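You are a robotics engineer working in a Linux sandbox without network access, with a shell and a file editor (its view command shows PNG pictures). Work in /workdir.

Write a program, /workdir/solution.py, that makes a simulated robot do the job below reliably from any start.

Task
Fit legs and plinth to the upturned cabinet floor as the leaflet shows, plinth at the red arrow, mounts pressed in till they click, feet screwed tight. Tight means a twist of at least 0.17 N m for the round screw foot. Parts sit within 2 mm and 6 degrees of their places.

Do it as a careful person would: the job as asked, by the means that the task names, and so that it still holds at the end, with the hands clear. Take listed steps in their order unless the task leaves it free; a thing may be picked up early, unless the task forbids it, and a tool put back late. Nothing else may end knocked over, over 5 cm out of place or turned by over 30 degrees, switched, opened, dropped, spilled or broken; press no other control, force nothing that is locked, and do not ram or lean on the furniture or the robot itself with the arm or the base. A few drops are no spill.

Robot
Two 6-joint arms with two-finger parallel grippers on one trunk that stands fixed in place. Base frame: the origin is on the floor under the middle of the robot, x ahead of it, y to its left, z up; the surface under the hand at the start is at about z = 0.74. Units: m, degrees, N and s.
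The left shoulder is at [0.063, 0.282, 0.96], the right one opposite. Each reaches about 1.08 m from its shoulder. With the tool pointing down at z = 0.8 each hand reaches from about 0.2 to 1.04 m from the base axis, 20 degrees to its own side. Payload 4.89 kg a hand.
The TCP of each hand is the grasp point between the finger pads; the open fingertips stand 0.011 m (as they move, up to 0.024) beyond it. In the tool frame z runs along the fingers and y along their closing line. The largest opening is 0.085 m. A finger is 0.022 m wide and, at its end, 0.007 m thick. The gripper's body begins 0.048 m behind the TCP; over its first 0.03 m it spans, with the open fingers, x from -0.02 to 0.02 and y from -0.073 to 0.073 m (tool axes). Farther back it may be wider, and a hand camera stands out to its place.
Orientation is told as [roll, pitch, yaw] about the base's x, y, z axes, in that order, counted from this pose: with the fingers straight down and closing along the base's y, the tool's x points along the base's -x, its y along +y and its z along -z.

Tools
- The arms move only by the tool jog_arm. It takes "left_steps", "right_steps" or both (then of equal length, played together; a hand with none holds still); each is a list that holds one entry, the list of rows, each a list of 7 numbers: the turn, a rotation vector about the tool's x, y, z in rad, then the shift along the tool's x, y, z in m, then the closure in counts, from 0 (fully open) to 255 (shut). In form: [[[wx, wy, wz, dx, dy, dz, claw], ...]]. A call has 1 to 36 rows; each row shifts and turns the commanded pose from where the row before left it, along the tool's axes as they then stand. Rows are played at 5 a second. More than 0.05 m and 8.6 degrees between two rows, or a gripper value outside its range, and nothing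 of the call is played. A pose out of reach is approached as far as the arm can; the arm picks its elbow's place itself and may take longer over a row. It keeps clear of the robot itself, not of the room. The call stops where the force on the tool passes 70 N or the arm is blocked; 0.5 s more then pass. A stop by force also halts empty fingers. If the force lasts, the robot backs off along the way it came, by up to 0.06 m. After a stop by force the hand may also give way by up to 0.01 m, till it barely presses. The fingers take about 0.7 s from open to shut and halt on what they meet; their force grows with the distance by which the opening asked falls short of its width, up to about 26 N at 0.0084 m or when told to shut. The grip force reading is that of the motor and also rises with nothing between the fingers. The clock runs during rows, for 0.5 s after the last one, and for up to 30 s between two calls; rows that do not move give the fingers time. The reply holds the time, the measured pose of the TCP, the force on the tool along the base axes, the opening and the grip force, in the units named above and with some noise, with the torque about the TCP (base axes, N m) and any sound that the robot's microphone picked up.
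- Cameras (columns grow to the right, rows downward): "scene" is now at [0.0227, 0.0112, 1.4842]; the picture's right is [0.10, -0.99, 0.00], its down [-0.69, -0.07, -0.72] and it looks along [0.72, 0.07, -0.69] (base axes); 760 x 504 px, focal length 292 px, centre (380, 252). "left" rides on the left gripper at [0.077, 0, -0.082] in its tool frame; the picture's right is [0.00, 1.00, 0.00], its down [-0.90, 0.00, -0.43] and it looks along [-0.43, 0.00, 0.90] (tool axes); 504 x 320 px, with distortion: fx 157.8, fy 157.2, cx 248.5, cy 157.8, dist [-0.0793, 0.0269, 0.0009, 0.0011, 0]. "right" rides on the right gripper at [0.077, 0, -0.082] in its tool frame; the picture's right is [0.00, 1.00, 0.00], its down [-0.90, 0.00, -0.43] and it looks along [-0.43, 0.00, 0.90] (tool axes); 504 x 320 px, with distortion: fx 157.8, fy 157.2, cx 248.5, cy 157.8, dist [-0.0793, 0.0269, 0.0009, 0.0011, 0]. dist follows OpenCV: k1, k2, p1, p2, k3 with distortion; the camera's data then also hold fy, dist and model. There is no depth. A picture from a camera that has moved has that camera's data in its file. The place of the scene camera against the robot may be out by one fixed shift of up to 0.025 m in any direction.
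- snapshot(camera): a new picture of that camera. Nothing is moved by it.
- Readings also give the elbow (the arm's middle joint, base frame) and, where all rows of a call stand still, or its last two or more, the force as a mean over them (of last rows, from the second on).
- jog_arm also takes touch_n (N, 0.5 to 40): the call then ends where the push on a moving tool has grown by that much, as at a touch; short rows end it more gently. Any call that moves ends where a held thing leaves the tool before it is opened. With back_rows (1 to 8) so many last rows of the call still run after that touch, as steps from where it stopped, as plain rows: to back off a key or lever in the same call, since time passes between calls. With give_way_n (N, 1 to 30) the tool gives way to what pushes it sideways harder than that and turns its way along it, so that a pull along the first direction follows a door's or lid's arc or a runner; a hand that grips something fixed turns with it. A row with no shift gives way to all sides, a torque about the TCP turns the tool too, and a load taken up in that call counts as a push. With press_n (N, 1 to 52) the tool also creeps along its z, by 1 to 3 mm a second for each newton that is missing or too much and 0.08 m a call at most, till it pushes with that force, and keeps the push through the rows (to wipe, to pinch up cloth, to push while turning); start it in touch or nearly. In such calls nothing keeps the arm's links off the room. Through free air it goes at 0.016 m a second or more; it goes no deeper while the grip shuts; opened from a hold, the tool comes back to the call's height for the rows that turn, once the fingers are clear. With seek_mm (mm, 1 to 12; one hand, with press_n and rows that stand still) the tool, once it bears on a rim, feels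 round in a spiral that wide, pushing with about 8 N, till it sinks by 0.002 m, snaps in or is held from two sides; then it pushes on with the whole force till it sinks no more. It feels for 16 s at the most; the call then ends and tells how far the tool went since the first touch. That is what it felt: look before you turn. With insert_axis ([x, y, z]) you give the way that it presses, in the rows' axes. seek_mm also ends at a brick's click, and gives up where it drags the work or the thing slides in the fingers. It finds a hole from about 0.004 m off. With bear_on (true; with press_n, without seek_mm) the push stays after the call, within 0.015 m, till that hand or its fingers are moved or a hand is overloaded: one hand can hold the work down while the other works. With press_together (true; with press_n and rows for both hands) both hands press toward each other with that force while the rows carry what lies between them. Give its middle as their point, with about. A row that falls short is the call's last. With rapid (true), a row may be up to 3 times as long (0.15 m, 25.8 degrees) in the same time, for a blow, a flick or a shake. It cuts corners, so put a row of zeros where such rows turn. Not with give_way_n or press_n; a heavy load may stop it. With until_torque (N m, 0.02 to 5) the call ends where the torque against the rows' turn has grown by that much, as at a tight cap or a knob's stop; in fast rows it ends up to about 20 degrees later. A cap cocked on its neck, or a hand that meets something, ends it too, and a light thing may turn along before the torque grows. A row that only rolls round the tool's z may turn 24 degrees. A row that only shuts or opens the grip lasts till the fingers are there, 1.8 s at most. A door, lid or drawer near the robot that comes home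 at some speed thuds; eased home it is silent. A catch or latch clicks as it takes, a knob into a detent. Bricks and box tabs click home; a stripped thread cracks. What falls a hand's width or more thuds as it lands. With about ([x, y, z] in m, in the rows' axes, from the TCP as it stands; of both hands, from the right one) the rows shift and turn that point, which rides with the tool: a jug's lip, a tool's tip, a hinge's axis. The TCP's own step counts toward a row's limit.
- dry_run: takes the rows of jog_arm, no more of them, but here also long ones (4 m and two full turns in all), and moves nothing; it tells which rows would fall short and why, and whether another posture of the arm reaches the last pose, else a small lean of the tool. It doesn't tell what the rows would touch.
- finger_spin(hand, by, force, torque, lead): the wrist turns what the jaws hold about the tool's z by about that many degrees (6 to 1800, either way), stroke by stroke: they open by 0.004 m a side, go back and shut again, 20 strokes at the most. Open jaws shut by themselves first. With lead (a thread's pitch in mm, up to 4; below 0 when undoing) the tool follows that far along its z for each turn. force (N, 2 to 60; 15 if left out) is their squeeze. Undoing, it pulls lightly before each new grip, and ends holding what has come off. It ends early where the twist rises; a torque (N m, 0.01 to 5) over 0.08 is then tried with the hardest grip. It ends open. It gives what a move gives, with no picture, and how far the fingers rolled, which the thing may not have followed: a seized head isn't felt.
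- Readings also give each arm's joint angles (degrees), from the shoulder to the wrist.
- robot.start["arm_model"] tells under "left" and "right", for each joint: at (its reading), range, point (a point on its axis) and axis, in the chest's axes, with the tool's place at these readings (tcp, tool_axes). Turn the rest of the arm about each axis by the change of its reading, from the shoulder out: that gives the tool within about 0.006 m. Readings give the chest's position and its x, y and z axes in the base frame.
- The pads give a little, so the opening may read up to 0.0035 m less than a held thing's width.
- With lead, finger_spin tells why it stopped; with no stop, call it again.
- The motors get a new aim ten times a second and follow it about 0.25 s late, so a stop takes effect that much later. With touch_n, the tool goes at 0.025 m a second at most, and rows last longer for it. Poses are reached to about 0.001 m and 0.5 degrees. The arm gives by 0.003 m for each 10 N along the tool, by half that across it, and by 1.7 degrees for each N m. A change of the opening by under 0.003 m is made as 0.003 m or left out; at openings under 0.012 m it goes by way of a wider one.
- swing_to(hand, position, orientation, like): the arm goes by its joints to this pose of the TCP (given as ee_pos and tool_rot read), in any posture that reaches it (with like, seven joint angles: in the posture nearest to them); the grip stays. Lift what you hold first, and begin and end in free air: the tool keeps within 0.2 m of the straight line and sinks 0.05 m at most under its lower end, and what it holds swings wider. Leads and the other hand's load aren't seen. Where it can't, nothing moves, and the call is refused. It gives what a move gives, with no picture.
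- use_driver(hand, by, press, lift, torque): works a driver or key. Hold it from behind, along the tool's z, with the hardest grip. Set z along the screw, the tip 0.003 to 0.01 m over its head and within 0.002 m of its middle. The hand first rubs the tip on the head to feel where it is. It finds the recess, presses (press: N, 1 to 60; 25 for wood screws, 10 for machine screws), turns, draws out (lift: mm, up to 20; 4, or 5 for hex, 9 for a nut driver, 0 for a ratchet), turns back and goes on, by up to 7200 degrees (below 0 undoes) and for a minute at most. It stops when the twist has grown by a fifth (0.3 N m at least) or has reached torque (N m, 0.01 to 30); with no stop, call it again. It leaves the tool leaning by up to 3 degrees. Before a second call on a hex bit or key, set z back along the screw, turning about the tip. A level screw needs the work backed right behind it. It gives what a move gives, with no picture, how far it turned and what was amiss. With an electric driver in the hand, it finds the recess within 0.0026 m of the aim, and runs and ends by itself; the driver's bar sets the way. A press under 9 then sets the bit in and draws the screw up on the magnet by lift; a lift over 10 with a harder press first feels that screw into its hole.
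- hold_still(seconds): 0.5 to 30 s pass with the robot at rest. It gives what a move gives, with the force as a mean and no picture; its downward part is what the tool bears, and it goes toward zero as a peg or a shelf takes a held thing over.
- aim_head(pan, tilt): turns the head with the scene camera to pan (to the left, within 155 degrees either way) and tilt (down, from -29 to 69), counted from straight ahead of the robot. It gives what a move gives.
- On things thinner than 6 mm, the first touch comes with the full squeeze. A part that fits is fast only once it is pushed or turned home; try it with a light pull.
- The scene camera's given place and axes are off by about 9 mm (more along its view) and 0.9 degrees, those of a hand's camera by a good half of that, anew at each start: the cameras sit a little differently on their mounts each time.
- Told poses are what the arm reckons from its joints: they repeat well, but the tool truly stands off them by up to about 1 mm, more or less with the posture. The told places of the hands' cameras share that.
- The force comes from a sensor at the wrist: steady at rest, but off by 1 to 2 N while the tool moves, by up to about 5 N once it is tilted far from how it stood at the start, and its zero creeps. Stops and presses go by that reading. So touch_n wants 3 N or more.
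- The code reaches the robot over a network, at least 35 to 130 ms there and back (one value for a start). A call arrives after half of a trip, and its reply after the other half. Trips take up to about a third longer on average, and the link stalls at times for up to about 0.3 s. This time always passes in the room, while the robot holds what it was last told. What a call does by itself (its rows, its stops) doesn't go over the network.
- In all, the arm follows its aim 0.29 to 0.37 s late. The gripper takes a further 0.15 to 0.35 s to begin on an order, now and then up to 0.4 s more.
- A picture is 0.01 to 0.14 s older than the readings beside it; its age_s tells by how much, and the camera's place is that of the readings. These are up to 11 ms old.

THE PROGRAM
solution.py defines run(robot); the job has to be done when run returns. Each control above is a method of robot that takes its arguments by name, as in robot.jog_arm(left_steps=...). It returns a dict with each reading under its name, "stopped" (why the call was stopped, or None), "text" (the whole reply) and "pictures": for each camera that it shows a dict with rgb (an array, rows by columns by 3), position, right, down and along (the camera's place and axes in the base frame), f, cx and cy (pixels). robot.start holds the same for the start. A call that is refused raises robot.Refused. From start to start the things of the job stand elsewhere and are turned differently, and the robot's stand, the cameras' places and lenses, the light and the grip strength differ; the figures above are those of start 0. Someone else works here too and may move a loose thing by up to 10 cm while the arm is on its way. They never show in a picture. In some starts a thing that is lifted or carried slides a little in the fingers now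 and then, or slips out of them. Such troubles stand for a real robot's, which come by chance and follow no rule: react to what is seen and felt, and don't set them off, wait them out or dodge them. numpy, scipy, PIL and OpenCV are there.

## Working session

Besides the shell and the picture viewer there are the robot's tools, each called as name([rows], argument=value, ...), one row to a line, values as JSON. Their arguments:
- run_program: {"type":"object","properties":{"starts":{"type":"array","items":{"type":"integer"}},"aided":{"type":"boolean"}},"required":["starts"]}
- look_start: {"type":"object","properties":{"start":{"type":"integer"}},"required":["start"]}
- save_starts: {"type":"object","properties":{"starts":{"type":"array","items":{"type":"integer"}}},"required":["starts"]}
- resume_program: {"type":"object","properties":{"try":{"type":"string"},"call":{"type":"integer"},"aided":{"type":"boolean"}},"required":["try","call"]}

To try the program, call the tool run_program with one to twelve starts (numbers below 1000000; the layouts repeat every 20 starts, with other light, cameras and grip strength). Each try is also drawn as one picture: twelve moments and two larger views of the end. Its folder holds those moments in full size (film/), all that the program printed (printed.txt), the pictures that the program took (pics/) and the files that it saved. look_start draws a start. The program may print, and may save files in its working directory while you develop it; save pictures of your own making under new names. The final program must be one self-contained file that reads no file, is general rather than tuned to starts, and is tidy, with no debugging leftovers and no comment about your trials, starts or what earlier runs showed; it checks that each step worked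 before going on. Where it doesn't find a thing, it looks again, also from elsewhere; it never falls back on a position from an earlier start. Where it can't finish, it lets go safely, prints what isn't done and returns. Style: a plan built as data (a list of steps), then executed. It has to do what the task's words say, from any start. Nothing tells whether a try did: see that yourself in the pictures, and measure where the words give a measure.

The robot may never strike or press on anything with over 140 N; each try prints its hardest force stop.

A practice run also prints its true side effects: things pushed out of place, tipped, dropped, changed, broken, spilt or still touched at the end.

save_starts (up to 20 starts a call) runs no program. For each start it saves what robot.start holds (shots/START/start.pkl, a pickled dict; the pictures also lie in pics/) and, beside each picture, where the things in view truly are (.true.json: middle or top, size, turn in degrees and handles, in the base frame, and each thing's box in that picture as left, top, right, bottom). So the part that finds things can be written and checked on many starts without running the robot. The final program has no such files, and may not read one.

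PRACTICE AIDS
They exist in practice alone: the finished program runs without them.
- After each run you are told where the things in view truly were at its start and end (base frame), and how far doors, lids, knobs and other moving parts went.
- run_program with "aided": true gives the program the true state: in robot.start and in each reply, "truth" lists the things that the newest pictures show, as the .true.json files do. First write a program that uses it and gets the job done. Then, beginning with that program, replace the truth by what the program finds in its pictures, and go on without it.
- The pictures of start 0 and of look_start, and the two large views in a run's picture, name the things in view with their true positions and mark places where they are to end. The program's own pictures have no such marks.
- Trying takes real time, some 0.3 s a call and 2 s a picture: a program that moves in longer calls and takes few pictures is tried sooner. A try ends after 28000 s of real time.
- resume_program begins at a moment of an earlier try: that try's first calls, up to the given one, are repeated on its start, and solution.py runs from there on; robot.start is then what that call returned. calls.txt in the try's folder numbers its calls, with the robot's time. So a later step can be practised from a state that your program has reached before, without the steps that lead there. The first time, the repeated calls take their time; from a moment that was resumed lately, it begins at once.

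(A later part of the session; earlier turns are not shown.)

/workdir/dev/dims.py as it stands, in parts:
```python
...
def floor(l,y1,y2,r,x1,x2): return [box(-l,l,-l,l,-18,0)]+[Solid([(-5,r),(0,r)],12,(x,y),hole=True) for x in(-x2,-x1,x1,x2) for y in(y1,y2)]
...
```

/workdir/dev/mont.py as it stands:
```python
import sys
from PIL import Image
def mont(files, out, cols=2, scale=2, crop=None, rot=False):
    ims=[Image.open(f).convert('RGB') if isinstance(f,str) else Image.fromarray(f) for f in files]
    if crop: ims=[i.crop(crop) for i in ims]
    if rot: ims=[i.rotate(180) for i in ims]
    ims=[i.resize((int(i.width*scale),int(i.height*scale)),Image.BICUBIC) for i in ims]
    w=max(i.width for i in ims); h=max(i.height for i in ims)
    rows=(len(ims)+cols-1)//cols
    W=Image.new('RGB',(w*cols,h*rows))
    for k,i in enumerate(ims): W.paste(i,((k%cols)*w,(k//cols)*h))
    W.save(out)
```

View /workdir/pics/a.png

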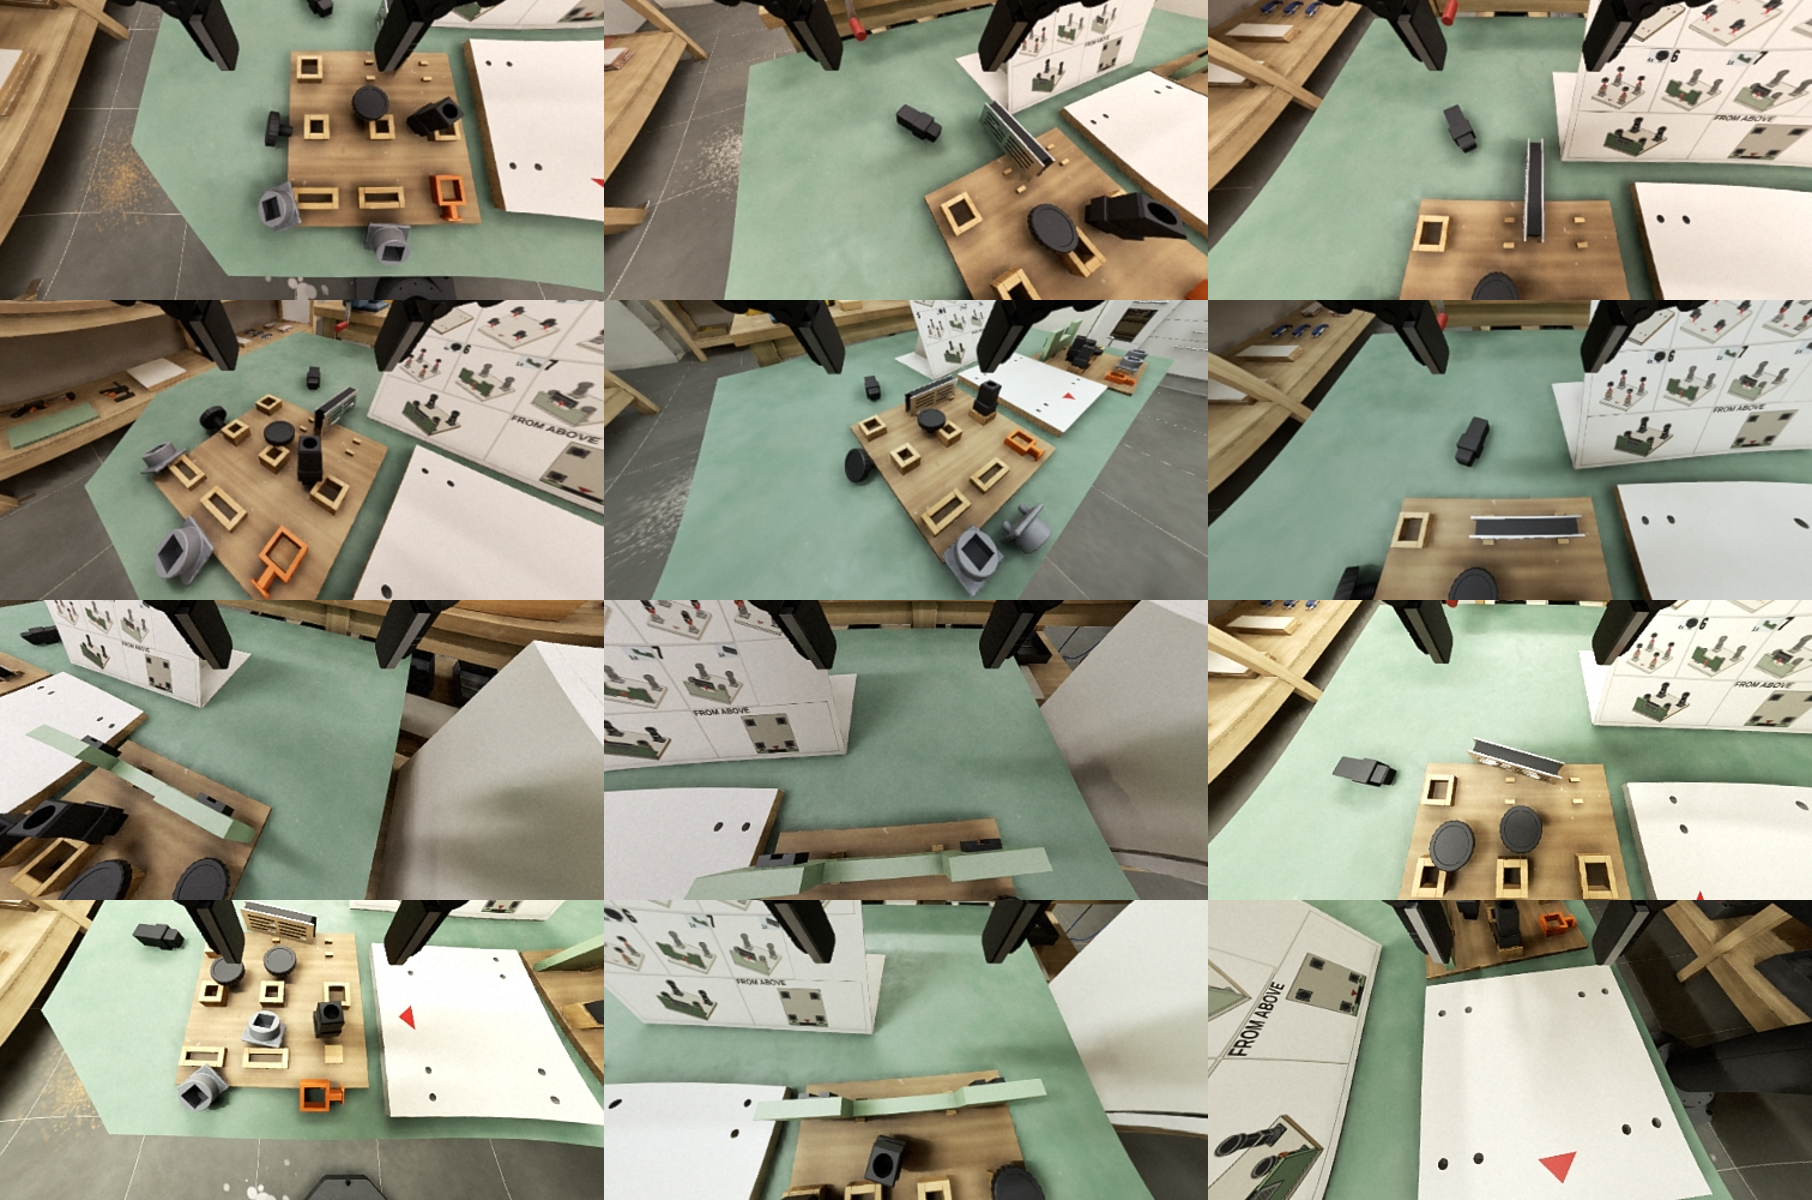

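```bash
cd /workdir; cat > dev/m0_head.py <<'EOF'
"""Fits mounts, legs, catches, feet, plinth and vent to the upturned cabinet floor.

Poses are 4 x 4 matrices in metres; shapes are given in millimetres.
"""
import itertools

import cv2
import numpy as np
from scipy import ndimage
from scipy.optimize import least_squares
from scipy.spatial.transform import Rotation

cv2.setNumThreads(1)

MM = 0.001
TABLE_Z = 0.74
UP = np.array([0.0, 0.0, 1.0])
norm = np.linalg.norm
inv = np.linalg.inv


class Trouble(Exception):
    """A step did not work out."""


# ---------------------------------------------------------------- geometry

def shift(x=0.0, y=0.0, z=0.0):
    T = np.eye(4)
    T[:3, 3] = x, y, z
    return T


def twist(rotvec):
    T = np.eye(4)
    T[:3, :3] = cv2.Rodrigues(np.asarray(rotvec, float))[0]
    return T


def turn(axis, degrees):
    return twist(np.eye(3)["xyz".index(axis)] * np.radians(degrees))


def rotvec_of(T):
    return Rotation.from_matrix(T[:3, :3]).as_rotvec()


def apply(T, points):
    return points @ T[:3, :3].T + T[:3, 3]


def placed(T, position):
    """The orientation of T at another position."""
    T = T.copy()
    T[:3, 3] = position
    return T


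def unit(v):
    return v / (norm(v, axis=-1, keepdims=True) + 1e-12)


def angle(a, b):
    return np.degrees(np.arccos(np.clip(unit(a) @ unit(b), -1, 1)))


def apart(A, B):
    """Distance in metres and angle in degrees between two poses."""
    cosine = ((A[:3, :3] * B[:3, :3]).sum() - 1) / 2
    return norm(A[:3, 3] - B[:3, 3]), np.degrees(np.arccos(np.clip(cosine, -1, 1)))


def between(A, B, fraction):
    T = A @ twist(rotvec_of(inv(A) @ B) * fraction)
    return placed(T, A[:3, 3] + (B[:3, 3] - A[:3, 3]) * fraction)


def heading(T):
    return np.degrees(np.arctan2(T[1, 0], T[0, 0]))

EOF
cat > dev/col0.py <<'EOF'
import sys; sys.path.insert(0,'/workdir/dev')
import pickle, numpy as np, cv2
from mont import mont
ims=[]
for n,idx in ((113,[0,2]),(109,[1,13]),(111,[5,16]),(106,[0,11]),(104,[5,12]),(115,[1,11])):
    S=pickle.load(open(f'/workdir/data/s{n}.pkl','rb'))['shots']
    for i in idx:
        s=S[i]; c=[t for t in S if t['tag']=='cal' and t['side']==s['side']]
        w=np.array([np.median(t['rgb'][90:125,230:270].reshape(-1,3),0) for t in c]); print(n,i,w.astype(int).tolist())
        w=(w/w.mean(1,keepdims=True)).mean(0)
        im=cv2.GaussianBlur(s['rgb'].astype(np.float32),(0,0),.7)/w
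        l=np.log(im+12); r=l[...,0]-l[...,1]; b=l[...,2]-l[...,1]
        o=np.dstack([128+r*350,128+0*r,128+b*350])
        ims.append(np.vstack([np.clip(im,0,255)[:200][::-1,::-1],np.clip(o,0,255)[:200][::-1,::-1]]).astype(np.uint8)[:,60:450])
mont(ims,'/workdir/pics/a.png',4,1.1)
EOF
python3 dev/col0.py
```

```text
113 0 [[227, 216, 206], [223, 212, 202], [225, 213, 204], [227, 215, 204], [215, 203, 192]]
113 2 [[227, 216, 206], [223, 212, 202], [225, 213, 204], [227, 215, 204], [215, 203, 192]]
109 1 [[198, 201, 199], [212, 215, 212], [222, 226, 223], [215, 219, 217], [223, 227, 223]]
109 13 [[227, 222, 218], [223, 218, 216], [212, 208, 204], [211, 205, 200], [191, 187, 184]]
111 5 [[255, 255, 255], [255, 255, 250], [243, 240, 229], [255, 255, 254], [253, 252, 238]]
111 16 [[227, 228, 223], [255, 255, 254], [230, 231, 227], [242, 244, 239], [254, 255, 249]]
106 0 [[234, 232, 229], [207, 206, 203], [212, 211, 209], [199, 197, 194], [210, 208, 205]]
106 11 [[232, 232, 229], [239, 239, 238], [222, 222, 218], [254, 254, 252], [255, 255, 254]]
104 5 [[254, 247, 240], [227, 221, 214], [226, 219, 212], [229, 221, 214], [212, 205, 196]]
104 12 [[255, 253, 246], [255, 255, 255], [255, 255, 255], [255, 254, 253], [255, 255, 255]]
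115 1 [[214, 218, 214], [205, 209, 206], [202, 206, 203], [210, 213, 207], [200, 203, 198]]
115 11 [[222, 210, 197], [224, 213, 201], [216, 204, 191], [240, 226, 210], [234, 222, 209]]
```

View /workdir/pics/a.png

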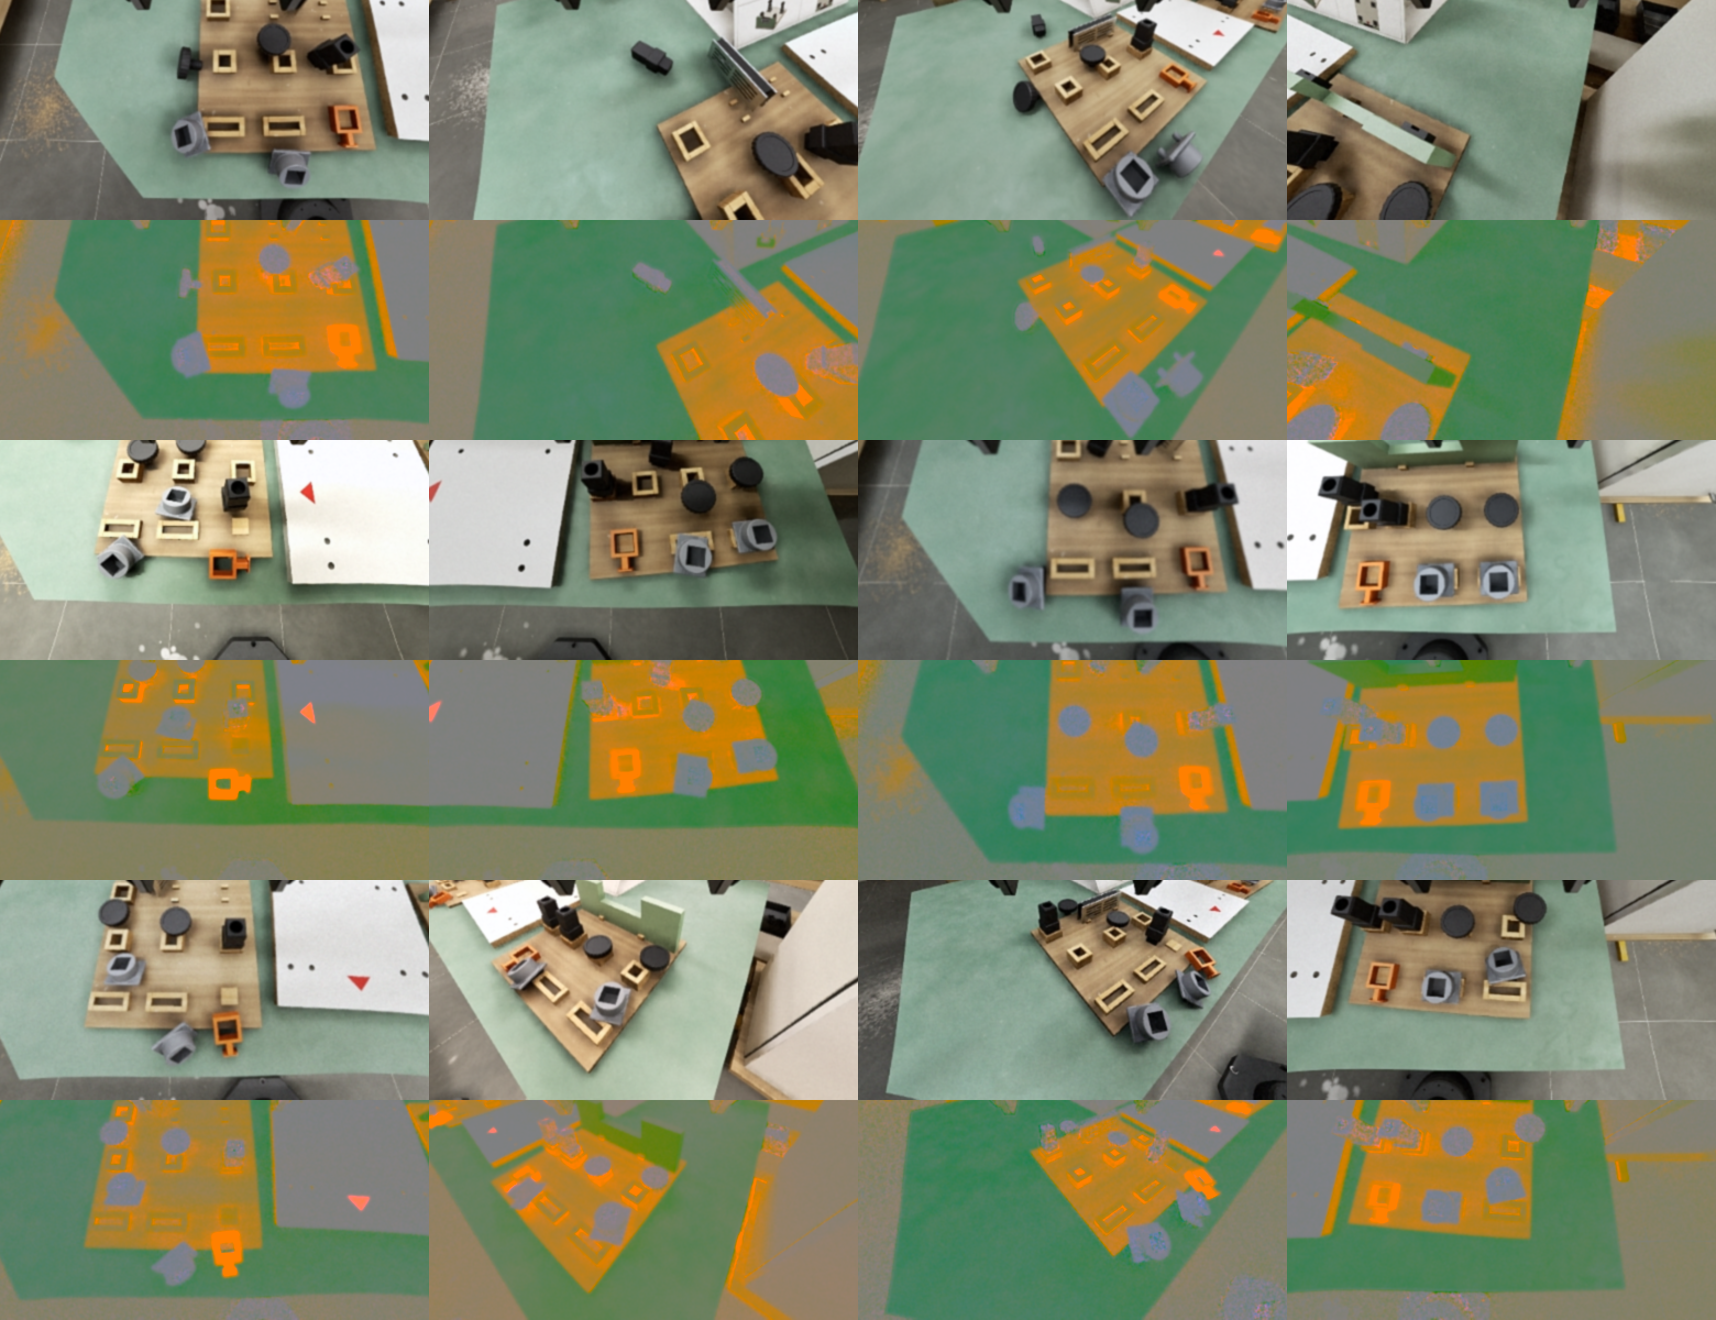

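```bash
cd /workdir; cat > dev/m1_shapes.py <<'EOF'

# ------------------------------------------------------------------ shapes

DARK, GREY, ORANGE, GREEN, WHITE, WOOD, SHINY = range(7)


class Solid:
    """A convex piece, square or round: rings (z, half x[, half y]) stacked about a point (x, y).

    A hole is only a dark patch with a rim, on the level of its last ring.
    """

    def __init__(self, tone, rings, sides=4, at=(0, 0), hole=False, pose=np.eye(4)):
        self.tone, self.hole, self.round = tone, hole, sides > 4
        z, rx, ry = np.array([(r[0], r[1], r[-1]) for r in rings]).T * MM
        around = (np.arange(sides) + 0.5) * 2 * np.pi / sides
        grow = 2 / (1 + np.cos(np.pi / sides)) if self.round else np.sqrt(2)
        self.frame = pose @ shift(at[0] * MM, at[1] * MM, (z[0] + z[-1]) / 2)
        self.half = np.array([rx.max(), ry.max(), (z[-1] - z[0]) / 2])
        V = apply(self.frame, np.dstack([np.outer(rx, grow * np.cos(around)), np.outer(ry, grow * np.sin(around)),
                                         np.outer(z - (z[0] + z[-1]) / 2, np.ones(sides))]))
        W = np.roll(V, -1, 1)
        walls = unit(np.cross(unit(W - V)[:-1], unit(V[1:] - V[:-1])))
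        lid = np.tile(pose[:3, 2], (1, sides, 1))
        faces = np.concatenate([-lid, walls, lid])
        self.corners = V.reshape(-1, 3)
        self.normals = np.vstack([walls.reshape(-1, 3), -lid[0, 0], lid[0, 0]])
        self.offsets = (self.corners @ self.normals.T).max(0)
        if hole:
            self.edges = np.stack([V[-1], W[-1], lid[0], lid[0]], 1)
        else:
            self.edges = np.vstack([np.stack([V, W, faces[:-1], faces[1:]], 2).reshape(-1, 4, 3),
                                    np.stack([V[:-1], V[1:], np.roll(walls, 1, 1), walls], 2).reshape(-1, 4, 3)])

    def holds(self, points):
        return (points @ self.normals.T < self.offsets).all(1)

    def distance(self, points):
        """Signed distance of points from the box or cylinder round this piece."""
        q = np.abs((points - self.frame[:3, 3]) @ self.frame[:3, :3])
        if self.round:
            q[..., 0], q[..., 1] = np.hypot(q[..., 0], q[..., 1]), -1
        q -= self.half
        return norm(np.maximum(q, 0), axis=-1) + np.minimum(q.max(-1), 0)

    def crossings(self, points, rays):
        """Where the lines through the points enter and leave this piece, in lengths of their rays."""
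        slope = rays @ self.normals.T + 1e-15
        t = (self.offsets - points @ self.normals.T) / slope
        return np.where(slope < 0, t, -np.inf).max(1), np.where(slope > 0, t, np.inf).min(1)

    def skin(self, pitch, rng):
        """Points spread over the surface, with their normals."""
        x, y, z = self.half
        count = int(8 * (x * y + y * z + z * x) / pitch ** 2) + 12
        rays = (unit(rng.normal(size=(count, 3))) * self.half) @ self.frame[:3, :3].T
        reach = (self.offsets - self.normals @ self.frame[:3, 3]) / np.maximum(rays @ self.normals.T, 1e-12)
        return self.frame[:3, 3] + rays * reach.min(1)[:, None], self.normals[reach.argmin(1)]


def box(tone, xs, ys, zs, **more):
    half = (abs(xs[1] - xs[0]) / 2, abs(ys[1] - ys[0]) / 2)
    return Solid(tone, [(zs[0], *half), (zs[1], *half)], at=(np.mean(xs), np.mean(ys)), **more)


def square_ring(tone, at, outer, inner, zs):
    (x, y), (ox, oy), (ix, iy) = at, outer, inner
    return ([box(tone, (x - ox, x + ox), (y + s * iy, y + s * oy), zs) for s in (1, -1)]
            + [box(tone, (x + s * ix, x + s * ox), (y - iy, y + iy), zs) for s in (1, -1)])


class Shape:
    """A rigid thing: its pieces, sample points on its edges and its surface, and the ways it can rest.

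    rests are turns (about x, about y) out of the upright pose; symmetry counts the turns about z that look alike.
    """

    def __init__(self, name, solids, symmetry=1, rests=((0, 0),), pitch=2 * MM):
        self.name, self.symmetry, self.tone = name, symmetry, solids[0].tone
        self.solids = [s for s in solids if not s.hole]
        self.rests = [turn("x", a) @ turn("y", b) for a, b in rests]
        self.corners = np.vstack([s.corners for s in self.solids])
        self.middle = (self.corners.max(0) + self.corners.min(0)) / 2
        self.radius = norm(self.corners - self.middle, axis=1).max()
        self.aspects = {}
        edges, skins, rng = [], [], np.random.default_rng(0)
        for solid in solids:
            others = [s for s in self.solids if s is not solid]
            counts = np.maximum(1, np.round(norm(solid.edges[:, 1] - solid.edges[:, 0], axis=1) / pitch)).astype(int)
            start, end, n1, n2 = np.repeat(solid.edges, counts, 0).transpose(1, 0, 2)
            points = start + (end - start) * np.concatenate([(np.arange(c) + 0.5) / c for c in counts])[:, None]
            keep = np.ones(len(points), bool)
            for other, side in itertools.product(others, (0.3 * MM, -0.3 * MM)):
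                if other.tone == solid.tone and not solid.hole:
                    keep &= ~other.holds(points + side * unit(n1 - n2))
            sharp = ((n1 * n2).sum(1) < 0.5) | solid.hole
            edges.append([a[keep] for a in (points, unit(end - start), n1, n2, sharp, keep * solid.tone)])
            points, normals = solid.skin(2 * pitch, rng)
            keep = normals @ solid.frame[:3, 2] > 0.9 if solid.hole else np.ones(len(points), bool)
            for other in solids:
                if other is not solid and not solid.hole:
                    keep &= ~other.holds(points + normals * (-0.2 * MM if other.hole else 0.2 * MM))
            skins.append([a[keep] for a in (points, normals, keep * solid.tone)])
        self.points, self.tangents, self.n1, self.n2, self.sharp, self.edge_tones = map(np.concatenate, zip(*edges))
        self.skin, self.skin_normals, self.skin_tones = map(np.concatenate, zip(*skins))

    def distance(self, points):
        return np.min([s.distance(points) for s in self.solids], 0)

    def blocking(self, points, eye):
        """For each point: whether this shape lies before it, and whether behind it, as seen from eye."""
        before, behind = np.zeros((2, len(points)), bool)
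        for solid in self.solids:
            enter, leave = solid.crossings(points, eye - points)
            before |= (enter < leave) & (leave > 0.002) & (enter < 1)
            behind |= (enter < leave) & (leave <= 0.002)
        return before, behind

    def aspect(self, eye):
        """What shows from eye: edge samples, which of them lie on the outline, and surface samples."""
        rays = eye - self.points
        front1, front2 = (rays * self.n1).sum(1) > 0, (rays * self.n2).sum(1) > 0
        edges = np.flatnonzero((front1 ^ front2) | (front1 & self.sharp))
        skin = np.flatnonzero((unit(eye - self.skin) * self.skin_normals).sum(1) > 0.2)
        lifted = np.vstack([self.points[edges] + 0.1 * MM * (self.n1 + self.n2)[edges],
                            self.skin[skin] + 0.2 * MM * self.skin_normals[skin]])
        before, behind = self.blocking(lifted, eye)
        outline = (front1 ^ front2)[edges] & ~behind[:len(edges)]
        return edges[~before[:len(edges)]], outline[~before[:len(edges)]], skin[~before[len(edges):]]

    def rough_aspect(self, eye):
        """A few samples of the aspect from about that direction, always equally many."""
        key = tuple(np.round(unit(eye - self.middle) * 4.5).astype(int))
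        if key not in self.aspects:
            edges, outline, skin = self.aspect(self.middle + unit(np.array(key) + 0.01) * 0.3)
            self.aspects[key] = [a[np.linspace(0, len(a) - 1, n).astype(int)]
                                 for a, n in ((edges, 48), (edges[outline], 16), (skin, 20))]
        return self.aspects[key]

    def alike(self, pose):
        """The poses that look the same as this one."""
        return [pose @ turn("z", 360 * k / self.symmetry) for k in range(self.symmetry)]


# The floor's origin is the middle of its upper face; its arrow points along -y.
SITES = [(x, y) for y in (-78, 92) for x in (-98, 98)]
HOLES = np.array([(x + dx, y, 0) for x, y in SITES for dx in (-18, 18)]) * MM
FLOOR = Shape("floor", [box(WHITE, (-140, 140), (-140, 140), (-20, 0))], pitch=8 * MM)

MOUNT = Shape("mount", [
    box(GREY, (-27.8, 27.8), (-22.9, 22.9), (0.4, 3.4)),
    Solid(GREY, [(3, 21.4), (24.8, 21.4)], 32),
    Solid(DARK, [(24, 12.3), (24.8, 12.3)], hole=True),
    *[Solid(GREY, [(-11.8, 3.7), (-10.3, 4.8), (1, 4.8)], 10, (x, 0)) for x in (-18, 18)],
], 2, [(0, 0), (28, 0), (53, 0), (96, 0), (0, 15), (0, 29), (15, 15), (-15, 15), (0, 100), (180, 0), (140, 0)])

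LEG = Shape("leg", [
    Solid(DARK, [(-19.8, 9.9), (-16.8, 12), (1, 12)]),
    box(DARK, (-16.7, 16.7), (-16.7, 16.7), (0, 22)),
    Solid(DARK, [(21, 13.9), (58, 13.9), (61, 12.1)]),
    Solid(DARK, [(60, 9.1), (61, 9.1)], 24, hole=True),
], 4, [(0, 0), (90, 0), (78, 0), (102, 0), (180, 0)])

CATCH = Shape("catch", [
    *square_ring(ORANGE, (0, 0), (19.3, 19.3), (14.2, 14.2), (0, 15.8)),
    box(ORANGE, (-5.2, 5.2), (-36, -19), (0.1, 13.6)),
    box(ORANGE, (-10.9, 10.9), (-39.4, -35.4), (0, 13)),
], 1, [(0, 0), (14, 0), (-14, 0), (0, 18), (0, -18), (180, 0), (0, 90), (0, -90), (-90, 0)])

FOOT = Shape("foot", [
    Solid(DARK, [(0.3, 25.4), (11.4, 25.4)], 32),
    Solid(DARK, [(-24, 7), (-22, 8.6), (1, 8.6)], 16),
], 36, [(0, 0), (28, 0), (53, 0), (75, 0), (100, 0), (180, 0)])

PLINTH = Shape("plinth", [
    box(GREEN, (-139.6, 139.6), (-8, 8), (0, 54)),
    *[box(GREEN, (s * 58.4, s * 139.6), (-8, 8), (54, 97.8)) for s in (1, -1)],
    *[box(DARK, (x + a, x + b), (8, 16.8), (z, 71.6))
      for x in (-98, 98) for a, b, z in ((-16.9, -5.7, 42), (5.7, 16.9, 42), (-5.7, 5.7, 66))],
], 1, [(0, 0), (90, 0), (-97, 0)], 3 * MM)

VENT = Shape("vent", [
    box(DARK, (-58, 58), (-8.5, 8.5), (0, 40)),
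    *[box(SHINY, (-64.6, 64.6), (s * 8.5, s * 10.8), (-9.9, 40)) for s in (1, -1)],
], 2, [(0, 0), (90, 0), (180, 0)], 3 * MM)

EOF
cat > dev/m2_vision.py <<'EOF'

# ------------------------------------------------------------------ vision

def ramp(x, low, high):
    return np.clip((x - low) / (high - low), 0, 1)


def fingertip(gap):
    """How far the fingertips stand beyond the TCP at this opening."""
    return np.sqrt(0.0575 ** 2 - (gap / 2 - 0.0055) ** 2) - 0.033


class View:
    """One picture, its corrected camera, and the colour and edge maps drawn from it."""

    def __init__(self, picture, offset=np.zeros(6), white=np.ones(3), tool=None, gap=None):
        self.picture, self.white, self.tool, self.gap = picture, white, tool, gap
        self.told = np.eye(4)
        self.told[:3] = np.column_stack([picture[k] for k in ("right", "down", "along", "position")])
        self.focal = np.array([picture["f"], picture.get("fy", picture["f"])])
        self.centre = np.array([picture["cx"], picture["cy"]])
        self.dist = np.array(picture.get("dist", np.zeros(5)), float)
        self.size = np.array(picture["rgb"].shape[1::-1])
        self.correct(offset)

    def correct(self, offset):
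        self.pose = self.told @ shift(*offset[:3]) @ twist(offset[3:])
        self.eye = self.pose[:3, 3]

    def project(self, points):
        c = (points - self.eye) @ self.pose[:3, :3]
        depth = np.maximum(c[..., 2], 0.005)
        x, y = np.clip(c[..., 0] / depth, -4, 4), np.clip(c[..., 1] / depth, -4, 4)
        k1, k2, p1, p2, k3 = self.dist
        r = x * x + y * y
        bulge = np.maximum(1 + r * (k1 + r * (k2 + r * k3)), 0.6)
        bent = np.stack([x * bulge + 2 * p1 * x * y + p2 * (r + 2 * x * x),
                         y * bulge + 2 * p2 * x * y + p1 * (r + 2 * y * y)], -1)
        return bent * self.focal + self.centre

    def slopes(self, points):
        """Pixels of the points, and the pixels that each moves by per metre along the base axes."""
        pixels = self.project(points[..., None, :] + np.vstack([np.zeros(3), np.eye(3) * 1e-5]))
        return pixels[..., 0, :], (pixels[..., 1:, :] - pixels[..., :1, :]) / 1e-5

    def on_level(self, pixels, z):
        rays = cv2.undistortPoints(((pixels - self.centre) / self.focal)[:, None], np.eye(3), self.dist)[:, 0]
        rays = np.column_stack([rays, np.ones(len(rays))]) @ self.pose[:3, :3].T
        return self.eye + rays * (z - self.eye[2]) / rays[:, 2:]

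    def index(self, pixels):
        """Flat indices into the maps; pixels outside the picture fall on its blanked border."""
        u = np.clip(pixels + 0.5, 0, self.size - 1).astype(np.int32)
        return u[..., 1] * self.size[0] + u[..., 0]

    @functools.cached_property
    def free(self):
        """1 where the picture shows the room, 0 on its border and on the hand's own fingers."""
        mask = np.zeros(self.size[::-1], np.uint8)
        mask[2:-2, 2:-2] = 1
        if self.tool is not None:
            half, tip = self.gap / 2, fingertip(self.gap)
            blocks = [((-0.0115, 0.0115), (half, half + 0.008), (tip - 0.04, tip)),
                      ((-0.0125, 0.0125), (half, half + 0.013), (tip - 0.04, tip - 0.018)),
                      ((-0.02, 0.02), (half + 0.003, half + 0.034), (-0.06, tip - 0.036)),
                      ((-0.038, 0.038), (0, 0.075), (-0.075, -0.047))]
            for block, side in itertools.product(blocks, (1, -1)):
                corners = np.array(list(itertools.product(*block))) * (1, side, 1)
                pixels = np.clip(self.project(apply(self.tool, corners)), -3000, 3000).round().astype(np.int32)
                cv2.fillConvexPoly(mask, cv2.convexHull(pixels), 0)
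            mask = cv2.erode(mask, np.ones((3, 3), np.uint8))
        return mask.ravel()

    @functools.cached_property
    def colours(self):
        """Brightness and two colour differences, after white balance."""
        r, g, b = cv2.split(self.picture["rgb"] / self.white.astype(np.float32))
        return np.dstack([(r + g + b) / 3, 1.2 * (r - g), 1.2 * (b - g)])

    @functools.cached_property
    def tones(self):
        """For each tone, how well each pixel fits it (0 to 255)."""
        rgb = cv2.GaussianBlur(self.picture["rgb"] / self.white.astype(np.float32), (0, 0), 0.7).reshape(-1, 3)
        red, blue = np.log((rgb[:, ::2] + 18) / (rgb[:, 1:2] + 18)).T
        greenness, warmth, light = -(red + blue) / 2, red - blue, rgb.mean(1)
        bench = (greenness > 0.07) & (red < -0.06) & (self.free > 0)
        level, tint = (np.median(light[bench]), np.median(greenness[bench])) if bench.sum() > 1500 else (120, 0.15)
        light = light / np.clip(level, 80, 200)
        green = ramp(greenness, 0.35 * tint, 0.7 * tint) * ramp(-red, 0, 0.05)
        warm = ramp(warmth, 0.12, 0.3)
        plain = (1 - green) * (1 - warm)
        orange = ramp(red + 0.25 * np.minimum(light, 1), 0.5, 0.65)
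        dark = (1 - ramp(light, 0.42, 0.7)) * np.maximum(plain, 1 - ramp(light, 0.12, 0.25))
        maps = [dark, plain * ramp(light, 0.15, 0.45) * (1 - ramp(light, 1.45, 1.7)), orange, green,
                plain * ramp(light, 0.9, 1.15), warm * (1 - orange), 0.7 + 0 * light]
        return (np.array(maps) * 255).astype(np.uint8) * self.free

    @functools.cached_property
    def grain(self):
        """Edge strength (up to 1) with twice the edge normal's angle, as a complex number for each pixel."""
        smooth = cv2.GaussianBlur(self.colours, (0, 0), 0.8)
        dx, dy = cv2.Sobel(smooth, -1, 1, 0) / 8, cv2.Sobel(smooth, -1, 0, 1) / 8
        tensor = np.dstack([(dx * dx - dy * dy).sum(2), 2 * (dx * dy).sum(2)])
        tensor /= norm(tensor, axis=2, keepdims=True) + 16
        return cv2.GaussianBlur(tensor, (0, 0), 0.8).view(np.complex64).ravel() * self.free

    def shows(self, shape, pose):
        """The share of a shape's outer points that falls in the free part of this picture."""
        return self.free[self.index(self.project(apply(pose, shape.skin[::8])))].mean()


class Part:
    """A thing on the bench: its shape, its pose, and how well that matched the pictures."""

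    def __init__(self, shape, pose, score=0.0):
        self.shape, self.pose, self.score = shape, pose, score
        self.site = None

    @property
    def middle(self):
        return apply(self.pose, self.shape.middle)

    def distance(self, points):
        return self.shape.distance((points - self.pose[:3, 3]) @ self.pose[:3, :3])


def visible(shape, pose, view, others):
    """The shape's aspect in a view, less what the fingers and the other parts hide."""
    edges, outline, skin = shape.aspect(apply(inv(pose), view.eye))
    points = apply(pose, np.vstack([shape.points[edges], shape.skin[skin]]))
    keep = view.free[view.index(view.project(points))] > 0
    middle = apply(pose, shape.middle)
    sight = unit(view.eye - middle)
    for other in others:
        offset = other.middle - middle
        if norm(offset - sight * max(offset @ sight, 0)) < shape.radius + other.shape.radius:
            back = inv(other.pose)
            keep &= ~other.shape.blocking(apply(back, points), apply(back, view.eye))[0]
    return edges[keep[:len(edges)]], outline[keep[:len(edges)]], skin[keep[len(edges):]]


def edge_normals(shape, edges, rotation, slopes):
    """Picture normals of the edge samples, pointing outward on the outline."""
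    along = ((shape.tangents[edges] @ rotation)[..., None] * slopes).sum(-2)
    normals = unit(along[..., ::-1] * (-1, 1))
    outward = (((shape.n1 + shape.n2)[edges] @ rotation)[..., None] * slopes).sum(-2)
    return normals * np.where((normals * outward).sum(-1, keepdims=True) < 0, -1, 1)


def find_edges(view, pixels, normals, tones, reach):
    """The best edge within reach pixels along each normal: its offset and how much to trust it.

    Where a tone is given (not SHINY), the edge should have that tone on its inner side.
    """
    steps = np.arange(-reach - 1.5, reach + 1.6, 0.5)
    lines = pixels[:, None] + normals[:, None] * steps[:, None]
    profile = sum(cv2.remap(view.colours, (lines + k * normals[:, None, ::-1] * (-1, 1)).astype(np.float32), None,
                            cv2.INTER_CUBIC if reach <= 2 else cv2.INTER_LINEAR) for k in (-1, 0, 1)) / 3
    rise = norm(profile[:, 4:] - profile[:, :-4], axis=2)
    before, peak, after = rise[:, :-2], rise[:, 1:-1], rise[:, 2:]
    index = view.index(lines)
    member = view.tones[tones[:, None], index] / 255
    fitting = np.where((tones == SHINY)[:, None], 1, 0.3 + 0.7 * member[:, :-6] * (1 - 0.6 * member[:, 6:]))
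    worth = ((peak >= before) & (peak > after)) * peak / (peak + 12) * fitting * view.free[index[:, 6:]]
    best = np.arange(len(pixels)), (worth * np.exp(-(steps[3:-3] / reach) ** 2)).argmax(1)
    fine = 0.25 * (before - after)[best] / np.minimum((before - 2 * peak + after)[best], -1e-6)
    return steps[3:-3][best[1]] + np.clip(fine, -0.5, 0.5), worth[best] * peak[best] / (peak[best] + 15)


def refine(shape, pose, views, others=(), reaches=(4, 3, 3, 2, 2, 1.5, 1), slack=(9, 9, 9, 20, 20, 20), axes=None):
    """Pulls a pose onto the edges in the views; slack (mm, degrees) is how far it may be off along the axes."""
    axes = np.eye(3) if axes is None else axes[:3, :3]
    spread = np.r_[np.array(slack[:3]) * MM, np.radians(slack[3:])]
    first = Part(shape, pose)
    for count, reach in enumerate(reaches):
        if count % 2 == 0:
            aspects = [visible(shape, pose, view, others) for view in views]
        middle, rows = apply(pose, shape.middle), []
        for view, (edges, outline, _) in zip(views, aspects):
            if len(edges) > 8:
                points = apply(pose, shape.points[edges])
                pixels, slopes = view.slopes(points)
                normals = edge_normals(shape, edges, pose[:3, :3].T, slopes)
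                push = (slopes * normals[:, None]).sum(2)
                found = find_edges(view, pixels, normals, np.where(outline, shape.edge_tones[edges], SHINY), reach)
                rows.append(np.column_stack([push @ axes, np.cross(points - middle, push) @ axes, *found]))
        if not rows:
            break
        rows = np.vstack(rows)
        J, offsets, trust = rows[:, :6] * spread, rows[:, 6], rows[:, 7]
        drift = np.r_[(middle - first.middle) @ axes, rotvec_of(pose @ inv(first.pose)) @ axes] / spread
        step = np.zeros(6)
        for _ in range(4):
            weights = trust / (1 + ((offsets - J @ step) / (0.35 * reach)) ** 2) / max(reach - 1, 1)
            step = np.linalg.solve((J.T * weights) @ J + np.eye(6), J.T @ (weights * offsets) - drift)
        step *= spread
        pose = shift(*(middle + axes @ step[:3])) @ twist(axes @ step[3:]) @ shift(*-middle) @ pose
    return pose


def match(shape, pose, views, others=()):
    """How well a pose fits the views, from 0 to 1: edges in place, the right tone inside, another tone outside."""
    sums, counts = np.zeros(3), np.full(3, 5.0)
    for view in views:
        edges, outline, skin = visible(shape, pose, view, others)
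        if len(edges) > 8:
            pixels, slopes = view.slopes(apply(pose, shape.points[edges]))
            normals = edge_normals(shape, edges, pose[:3, :3].T, slopes)
            offsets, trust = find_edges(view, pixels, normals, np.full(len(edges), SHINY), 2)
            aligned = (view.grain[view.index(pixels)] * (normals @ (1, -1j)) ** 2).real
            hits = np.exp(-(offsets / 0.9) ** 2) * ramp(trust, 0.03, 0.3) * ramp(aligned, -0.1, 0.15)
            inside = view.tones[shape.skin_tones[skin], view.index(view.project(apply(pose, shape.skin[skin])))] / 255
            outside = view.tones[shape.edge_tones[edges], view.index(pixels + 2.5 * normals)][outline] / 255
            sums += hits.sum(), inside.sum(), (1 - outside).sum()
            counts += len(hits), len(inside), len(outside)
    edge, inside, outside = sums / counts
    return edge * (0.2 + 0.8 * inside) * (1 if shape.tone == GREEN else 0.6 + 0.4 * outside)


def guesses(shape, spot, views, turns=None, spread=12 * MM, levels=(0, 9 * MM, 20 * MM), count=4):
    """The best few of many rough poses near a spot: each way of resting, at every heading, on each level."""
    if turns is None:
        turns = [turn("z", yaw) @ rest for rest in shape.rests
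                 for yaw in np.arange(0, 360 / shape.symmetry if abs(rest[2, 2]) > 0.99 else 360, 15)]
    R = np.array(turns)[:, :3, :3].transpose(0, 2, 1)
    origins = np.column_stack([spot[:2] - (shape.middle @ R)[:, :2], TABLE_Z - (shape.corners @ R)[..., 2].min(1)])
    steps = np.linspace(-spread, spread, 7)
    moves = np.array(list(itertools.product(steps, steps, levels)))
    scores = np.zeros((len(R), len(moves)))
    for view in views:
        eyes = (R @ (view.eye - origins)[..., None])[..., 0]
        edges, outline, skin = map(np.array, zip(*map(shape.rough_aspect, eyes)))
        slopes = view.slopes(np.r_[spot[:2], TABLE_Z + 0.025])[1]
        offsets = np.round(moves @ slopes).astype(np.int32) @ np.array([1, view.size[0]], np.int32)

        def lookup(maps, points, nudge=0.0, layer=0):
            index = view.index(view.project(points @ R + origins[:, None]) + nudge) + layer * len(view.free)
            return maps.take(index.astype(np.int32)[..., None] + offsets, mode="clip")

        phases = (edge_normals(shape, edges, R, slopes) @ (1, -1j)).astype(np.complex64) ** 2
        scores += (phases[:, None] @ lookup(view.grain, shape.points[edges]))[:, 0].real / edges.shape[1]
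        scores += lookup(view.tones, shape.skin[skin], 0, shape.skin_tones[skin]).mean(1, np.float32) * 0.5 / 255
        nudge = 3 * edge_normals(shape, outline, R, slopes)
        scores -= lookup(view.tones, shape.points[outline], nudge, shape.tone).mean(1, np.float32) * 0.2 / 255
    poses = []
    for k in np.argsort(-scores.max(1))[:30]:
        pose = placed(turns[k], origins[k] + moves[scores[k].argmax()])
        if len(poses) < count and all(apart(pose, twin)[1] > 20 for p in poses for twin in shape.alike(p)):
            poses.append(pose)
    return poses


def best_views(views, point, count):
    """The nearest views that show the surroundings of a point."""
    around = point + np.vstack([np.eye(3), -np.eye(3)]) * 0.02
    showing = [v for v in views if v.free[v.index(v.project(around))].sum() >= 5]
    return sorted(showing, key=lambda v: norm(v.eye - point))[:count]


def best_fit(shape, poses, views, others=()):
    """The part that comes of refining the most promising of several rough poses."""
    poses = [refine(shape, pose, views, others, (4, 3, 2, 2)) for pose in poses]
    pose = max(poses, key=lambda p: match(shape, p, views, others))
    pose = refine(shape, pose, views, others, (2, 2, 1.5, 1))
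    return Part(shape, pose, match(shape, pose, views, others))


def plan_grid(centre, half_x, half_y, z, pitch):
    x, y = np.meshgrid(np.arange(-half_x, half_x, pitch), np.arange(-half_y, half_y, pitch), indexing="ij")
    return np.dstack([x + centre[0], y + centre[1], np.full_like(x, z)])


def peaks(scores, width, least):
    """Indices of the local maxima above least, best first."""
    found = np.argwhere((scores == ndimage.maximum_filter(scores, width)) & (scores > least))
    return sorted(map(tuple, found), key=lambda k: -scores[k])


def blobs(views, tone, centre, reach):
    """Spots within reach (x, y) of centre where the views agree on a small lump of this tone."""
    grids = np.array([plan_grid(centre, *reach, TABLE_Z + h * MM, 5 * MM) for h in (17, 30, 43, 65)])
    votes, voters = np.zeros((2, *grids.shape[:3]), np.float32)
    for view in views:
        index = view.index(view.project(grids))
        weight = view.free[index] * ramp(norm(grids - view.eye, axis=-1), 0.6, 0.35)
        votes += weight * view.tones[tone][index] / 255
        voters += weight
    share = (votes / (voters + 0.3)) ** 2
    lumps = (ndimage.gaussian_filter(share, (0, 2, 2)) - ndimage.gaussian_filter(share, (0, 7, 7))).max(0)
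    return [grids[1][k] for k in peaks(lumps, 7, 0.05)]


def outline_guesses(shape, views, centre, reach, count=3):
    """Rough poses of a long shape: where the rim of its top matches the edges that the views agree on."""
    found = []
    for rest, level in itertools.product(shape.rests, (0, 9 * MM, 20 * MM)):
        points, tangents = apply(rest, shape.points), shape.tangents @ rest[:3, :3].T
        low, high = points[:, 2].min(), points[:, 2].max()
        rim = (points[:, 2] > high - 3 * MM) & (np.abs(tangents[:, 2]) < 0.3)
        grid = plan_grid(centre, *reach, TABLE_Z + level + high - low, 4 * MM)
        votes, voters = np.zeros(grid.shape[:2], np.complex64), 0.5
        for view in views:
            pixels = view.project(grid)
            index = view.index(pixels)
            across, along = (np.gradient(pixels, axis=k) @ (1, 1j) for k in (0, 1))
            grain = view.grain[index]
            normal = np.exp(-0.5j * np.angle(grain))
            weight = view.free[index] * ramp(norm(grid - view.eye, axis=-1), 0.6, 0.35)
            votes += weight * np.abs(grain) * np.exp(2j * np.angle((normal * across).real + 1j * (normal * along).real))
            voters += weight
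        spectrum = np.fft.fft2((votes / voters).astype(np.complex64))
        for yaw in range(0, 180, 4):
            spin = np.exp(1j * np.radians(yaw))
            cells = points[rim, :2] @ (1, 1j) * spin / (4 * MM)
            stencil = np.zeros(grid.shape[:2], np.complex64)
            np.add.at(stencil, (cells.real.round().astype(int), cells.imag.round().astype(int)),
                      -(tangents[rim, :2] @ (1, 1j) * spin) ** 2 / rim.sum())
            scores = np.fft.ifft2(spectrum * np.fft.fft2(stencil).conj()).real
            k = np.unravel_index(scores.argmax(), scores.shape)
            found.append((scores[k], placed(turn("z", yaw) @ rest, grid[k] - UP * high)))
    return found
EOF
sed -i 's/^import itertools/import functools\nimport itertools/' dev/m0_head.py
cat > dev/lib.py <<'EOF'
import glob, pickle, sys, time
sys.path.insert(0,'/workdir/dev')
from mont import mont
for _f in sorted(glob.glob('/workdir/dev/m[0-9]_*.py')):
    exec(compile(open(_f).read(), _f, 'exec'), globals())
def overlay(view, parts, others=None, sc=3, box=None, gamma=.8, col=(255,0,255)):
    im=view.picture['rgb']
    if box is None: box=(0,0,im.shape[1],im.shape[0])
    x0,y0,w,h=box
    im=cv2.warpAffine(im,np.array([[sc,0,-x0*sc],[0,sc,-y0*sc]],float),(int(w*sc),int(h*sc)),flags=cv2.INTER_CUBIC)
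    im=(255*(im/255.)**gamma).astype(np.uint8)
    for p in parts:
        e,o,_=visible(p.shape,p.pose,view,[q for q in (parts if others is None else others) if q is not p])
        for q in (view.project(apply(p.pose,p.shape.points[e]))-(x0,y0))*sc:
            cv2.circle(im,(int(round(q[0])),int(round(q[1]))),1 if sc>2.5 else 0,col,-1)
    return im[::-1,::-1].copy() if view.tool is not None else im
def closeup(view, part, w=90, sc=4, others=(), h=None, **k):
    h=h or w
    c=np.round(view.project(part.middle))
    return overlay(view,[part],others,sc,(c[0]-w/2,c[1]-h/2,w,h),**k)
def pp(T): return '%s %s'%(np.round(T[:3,3]*1e3,1),np.round(Rotation.from_matrix(T[:3,:3]).as_euler('xyz',degrees=True),1))
EOF
```

```text
(no output)
```

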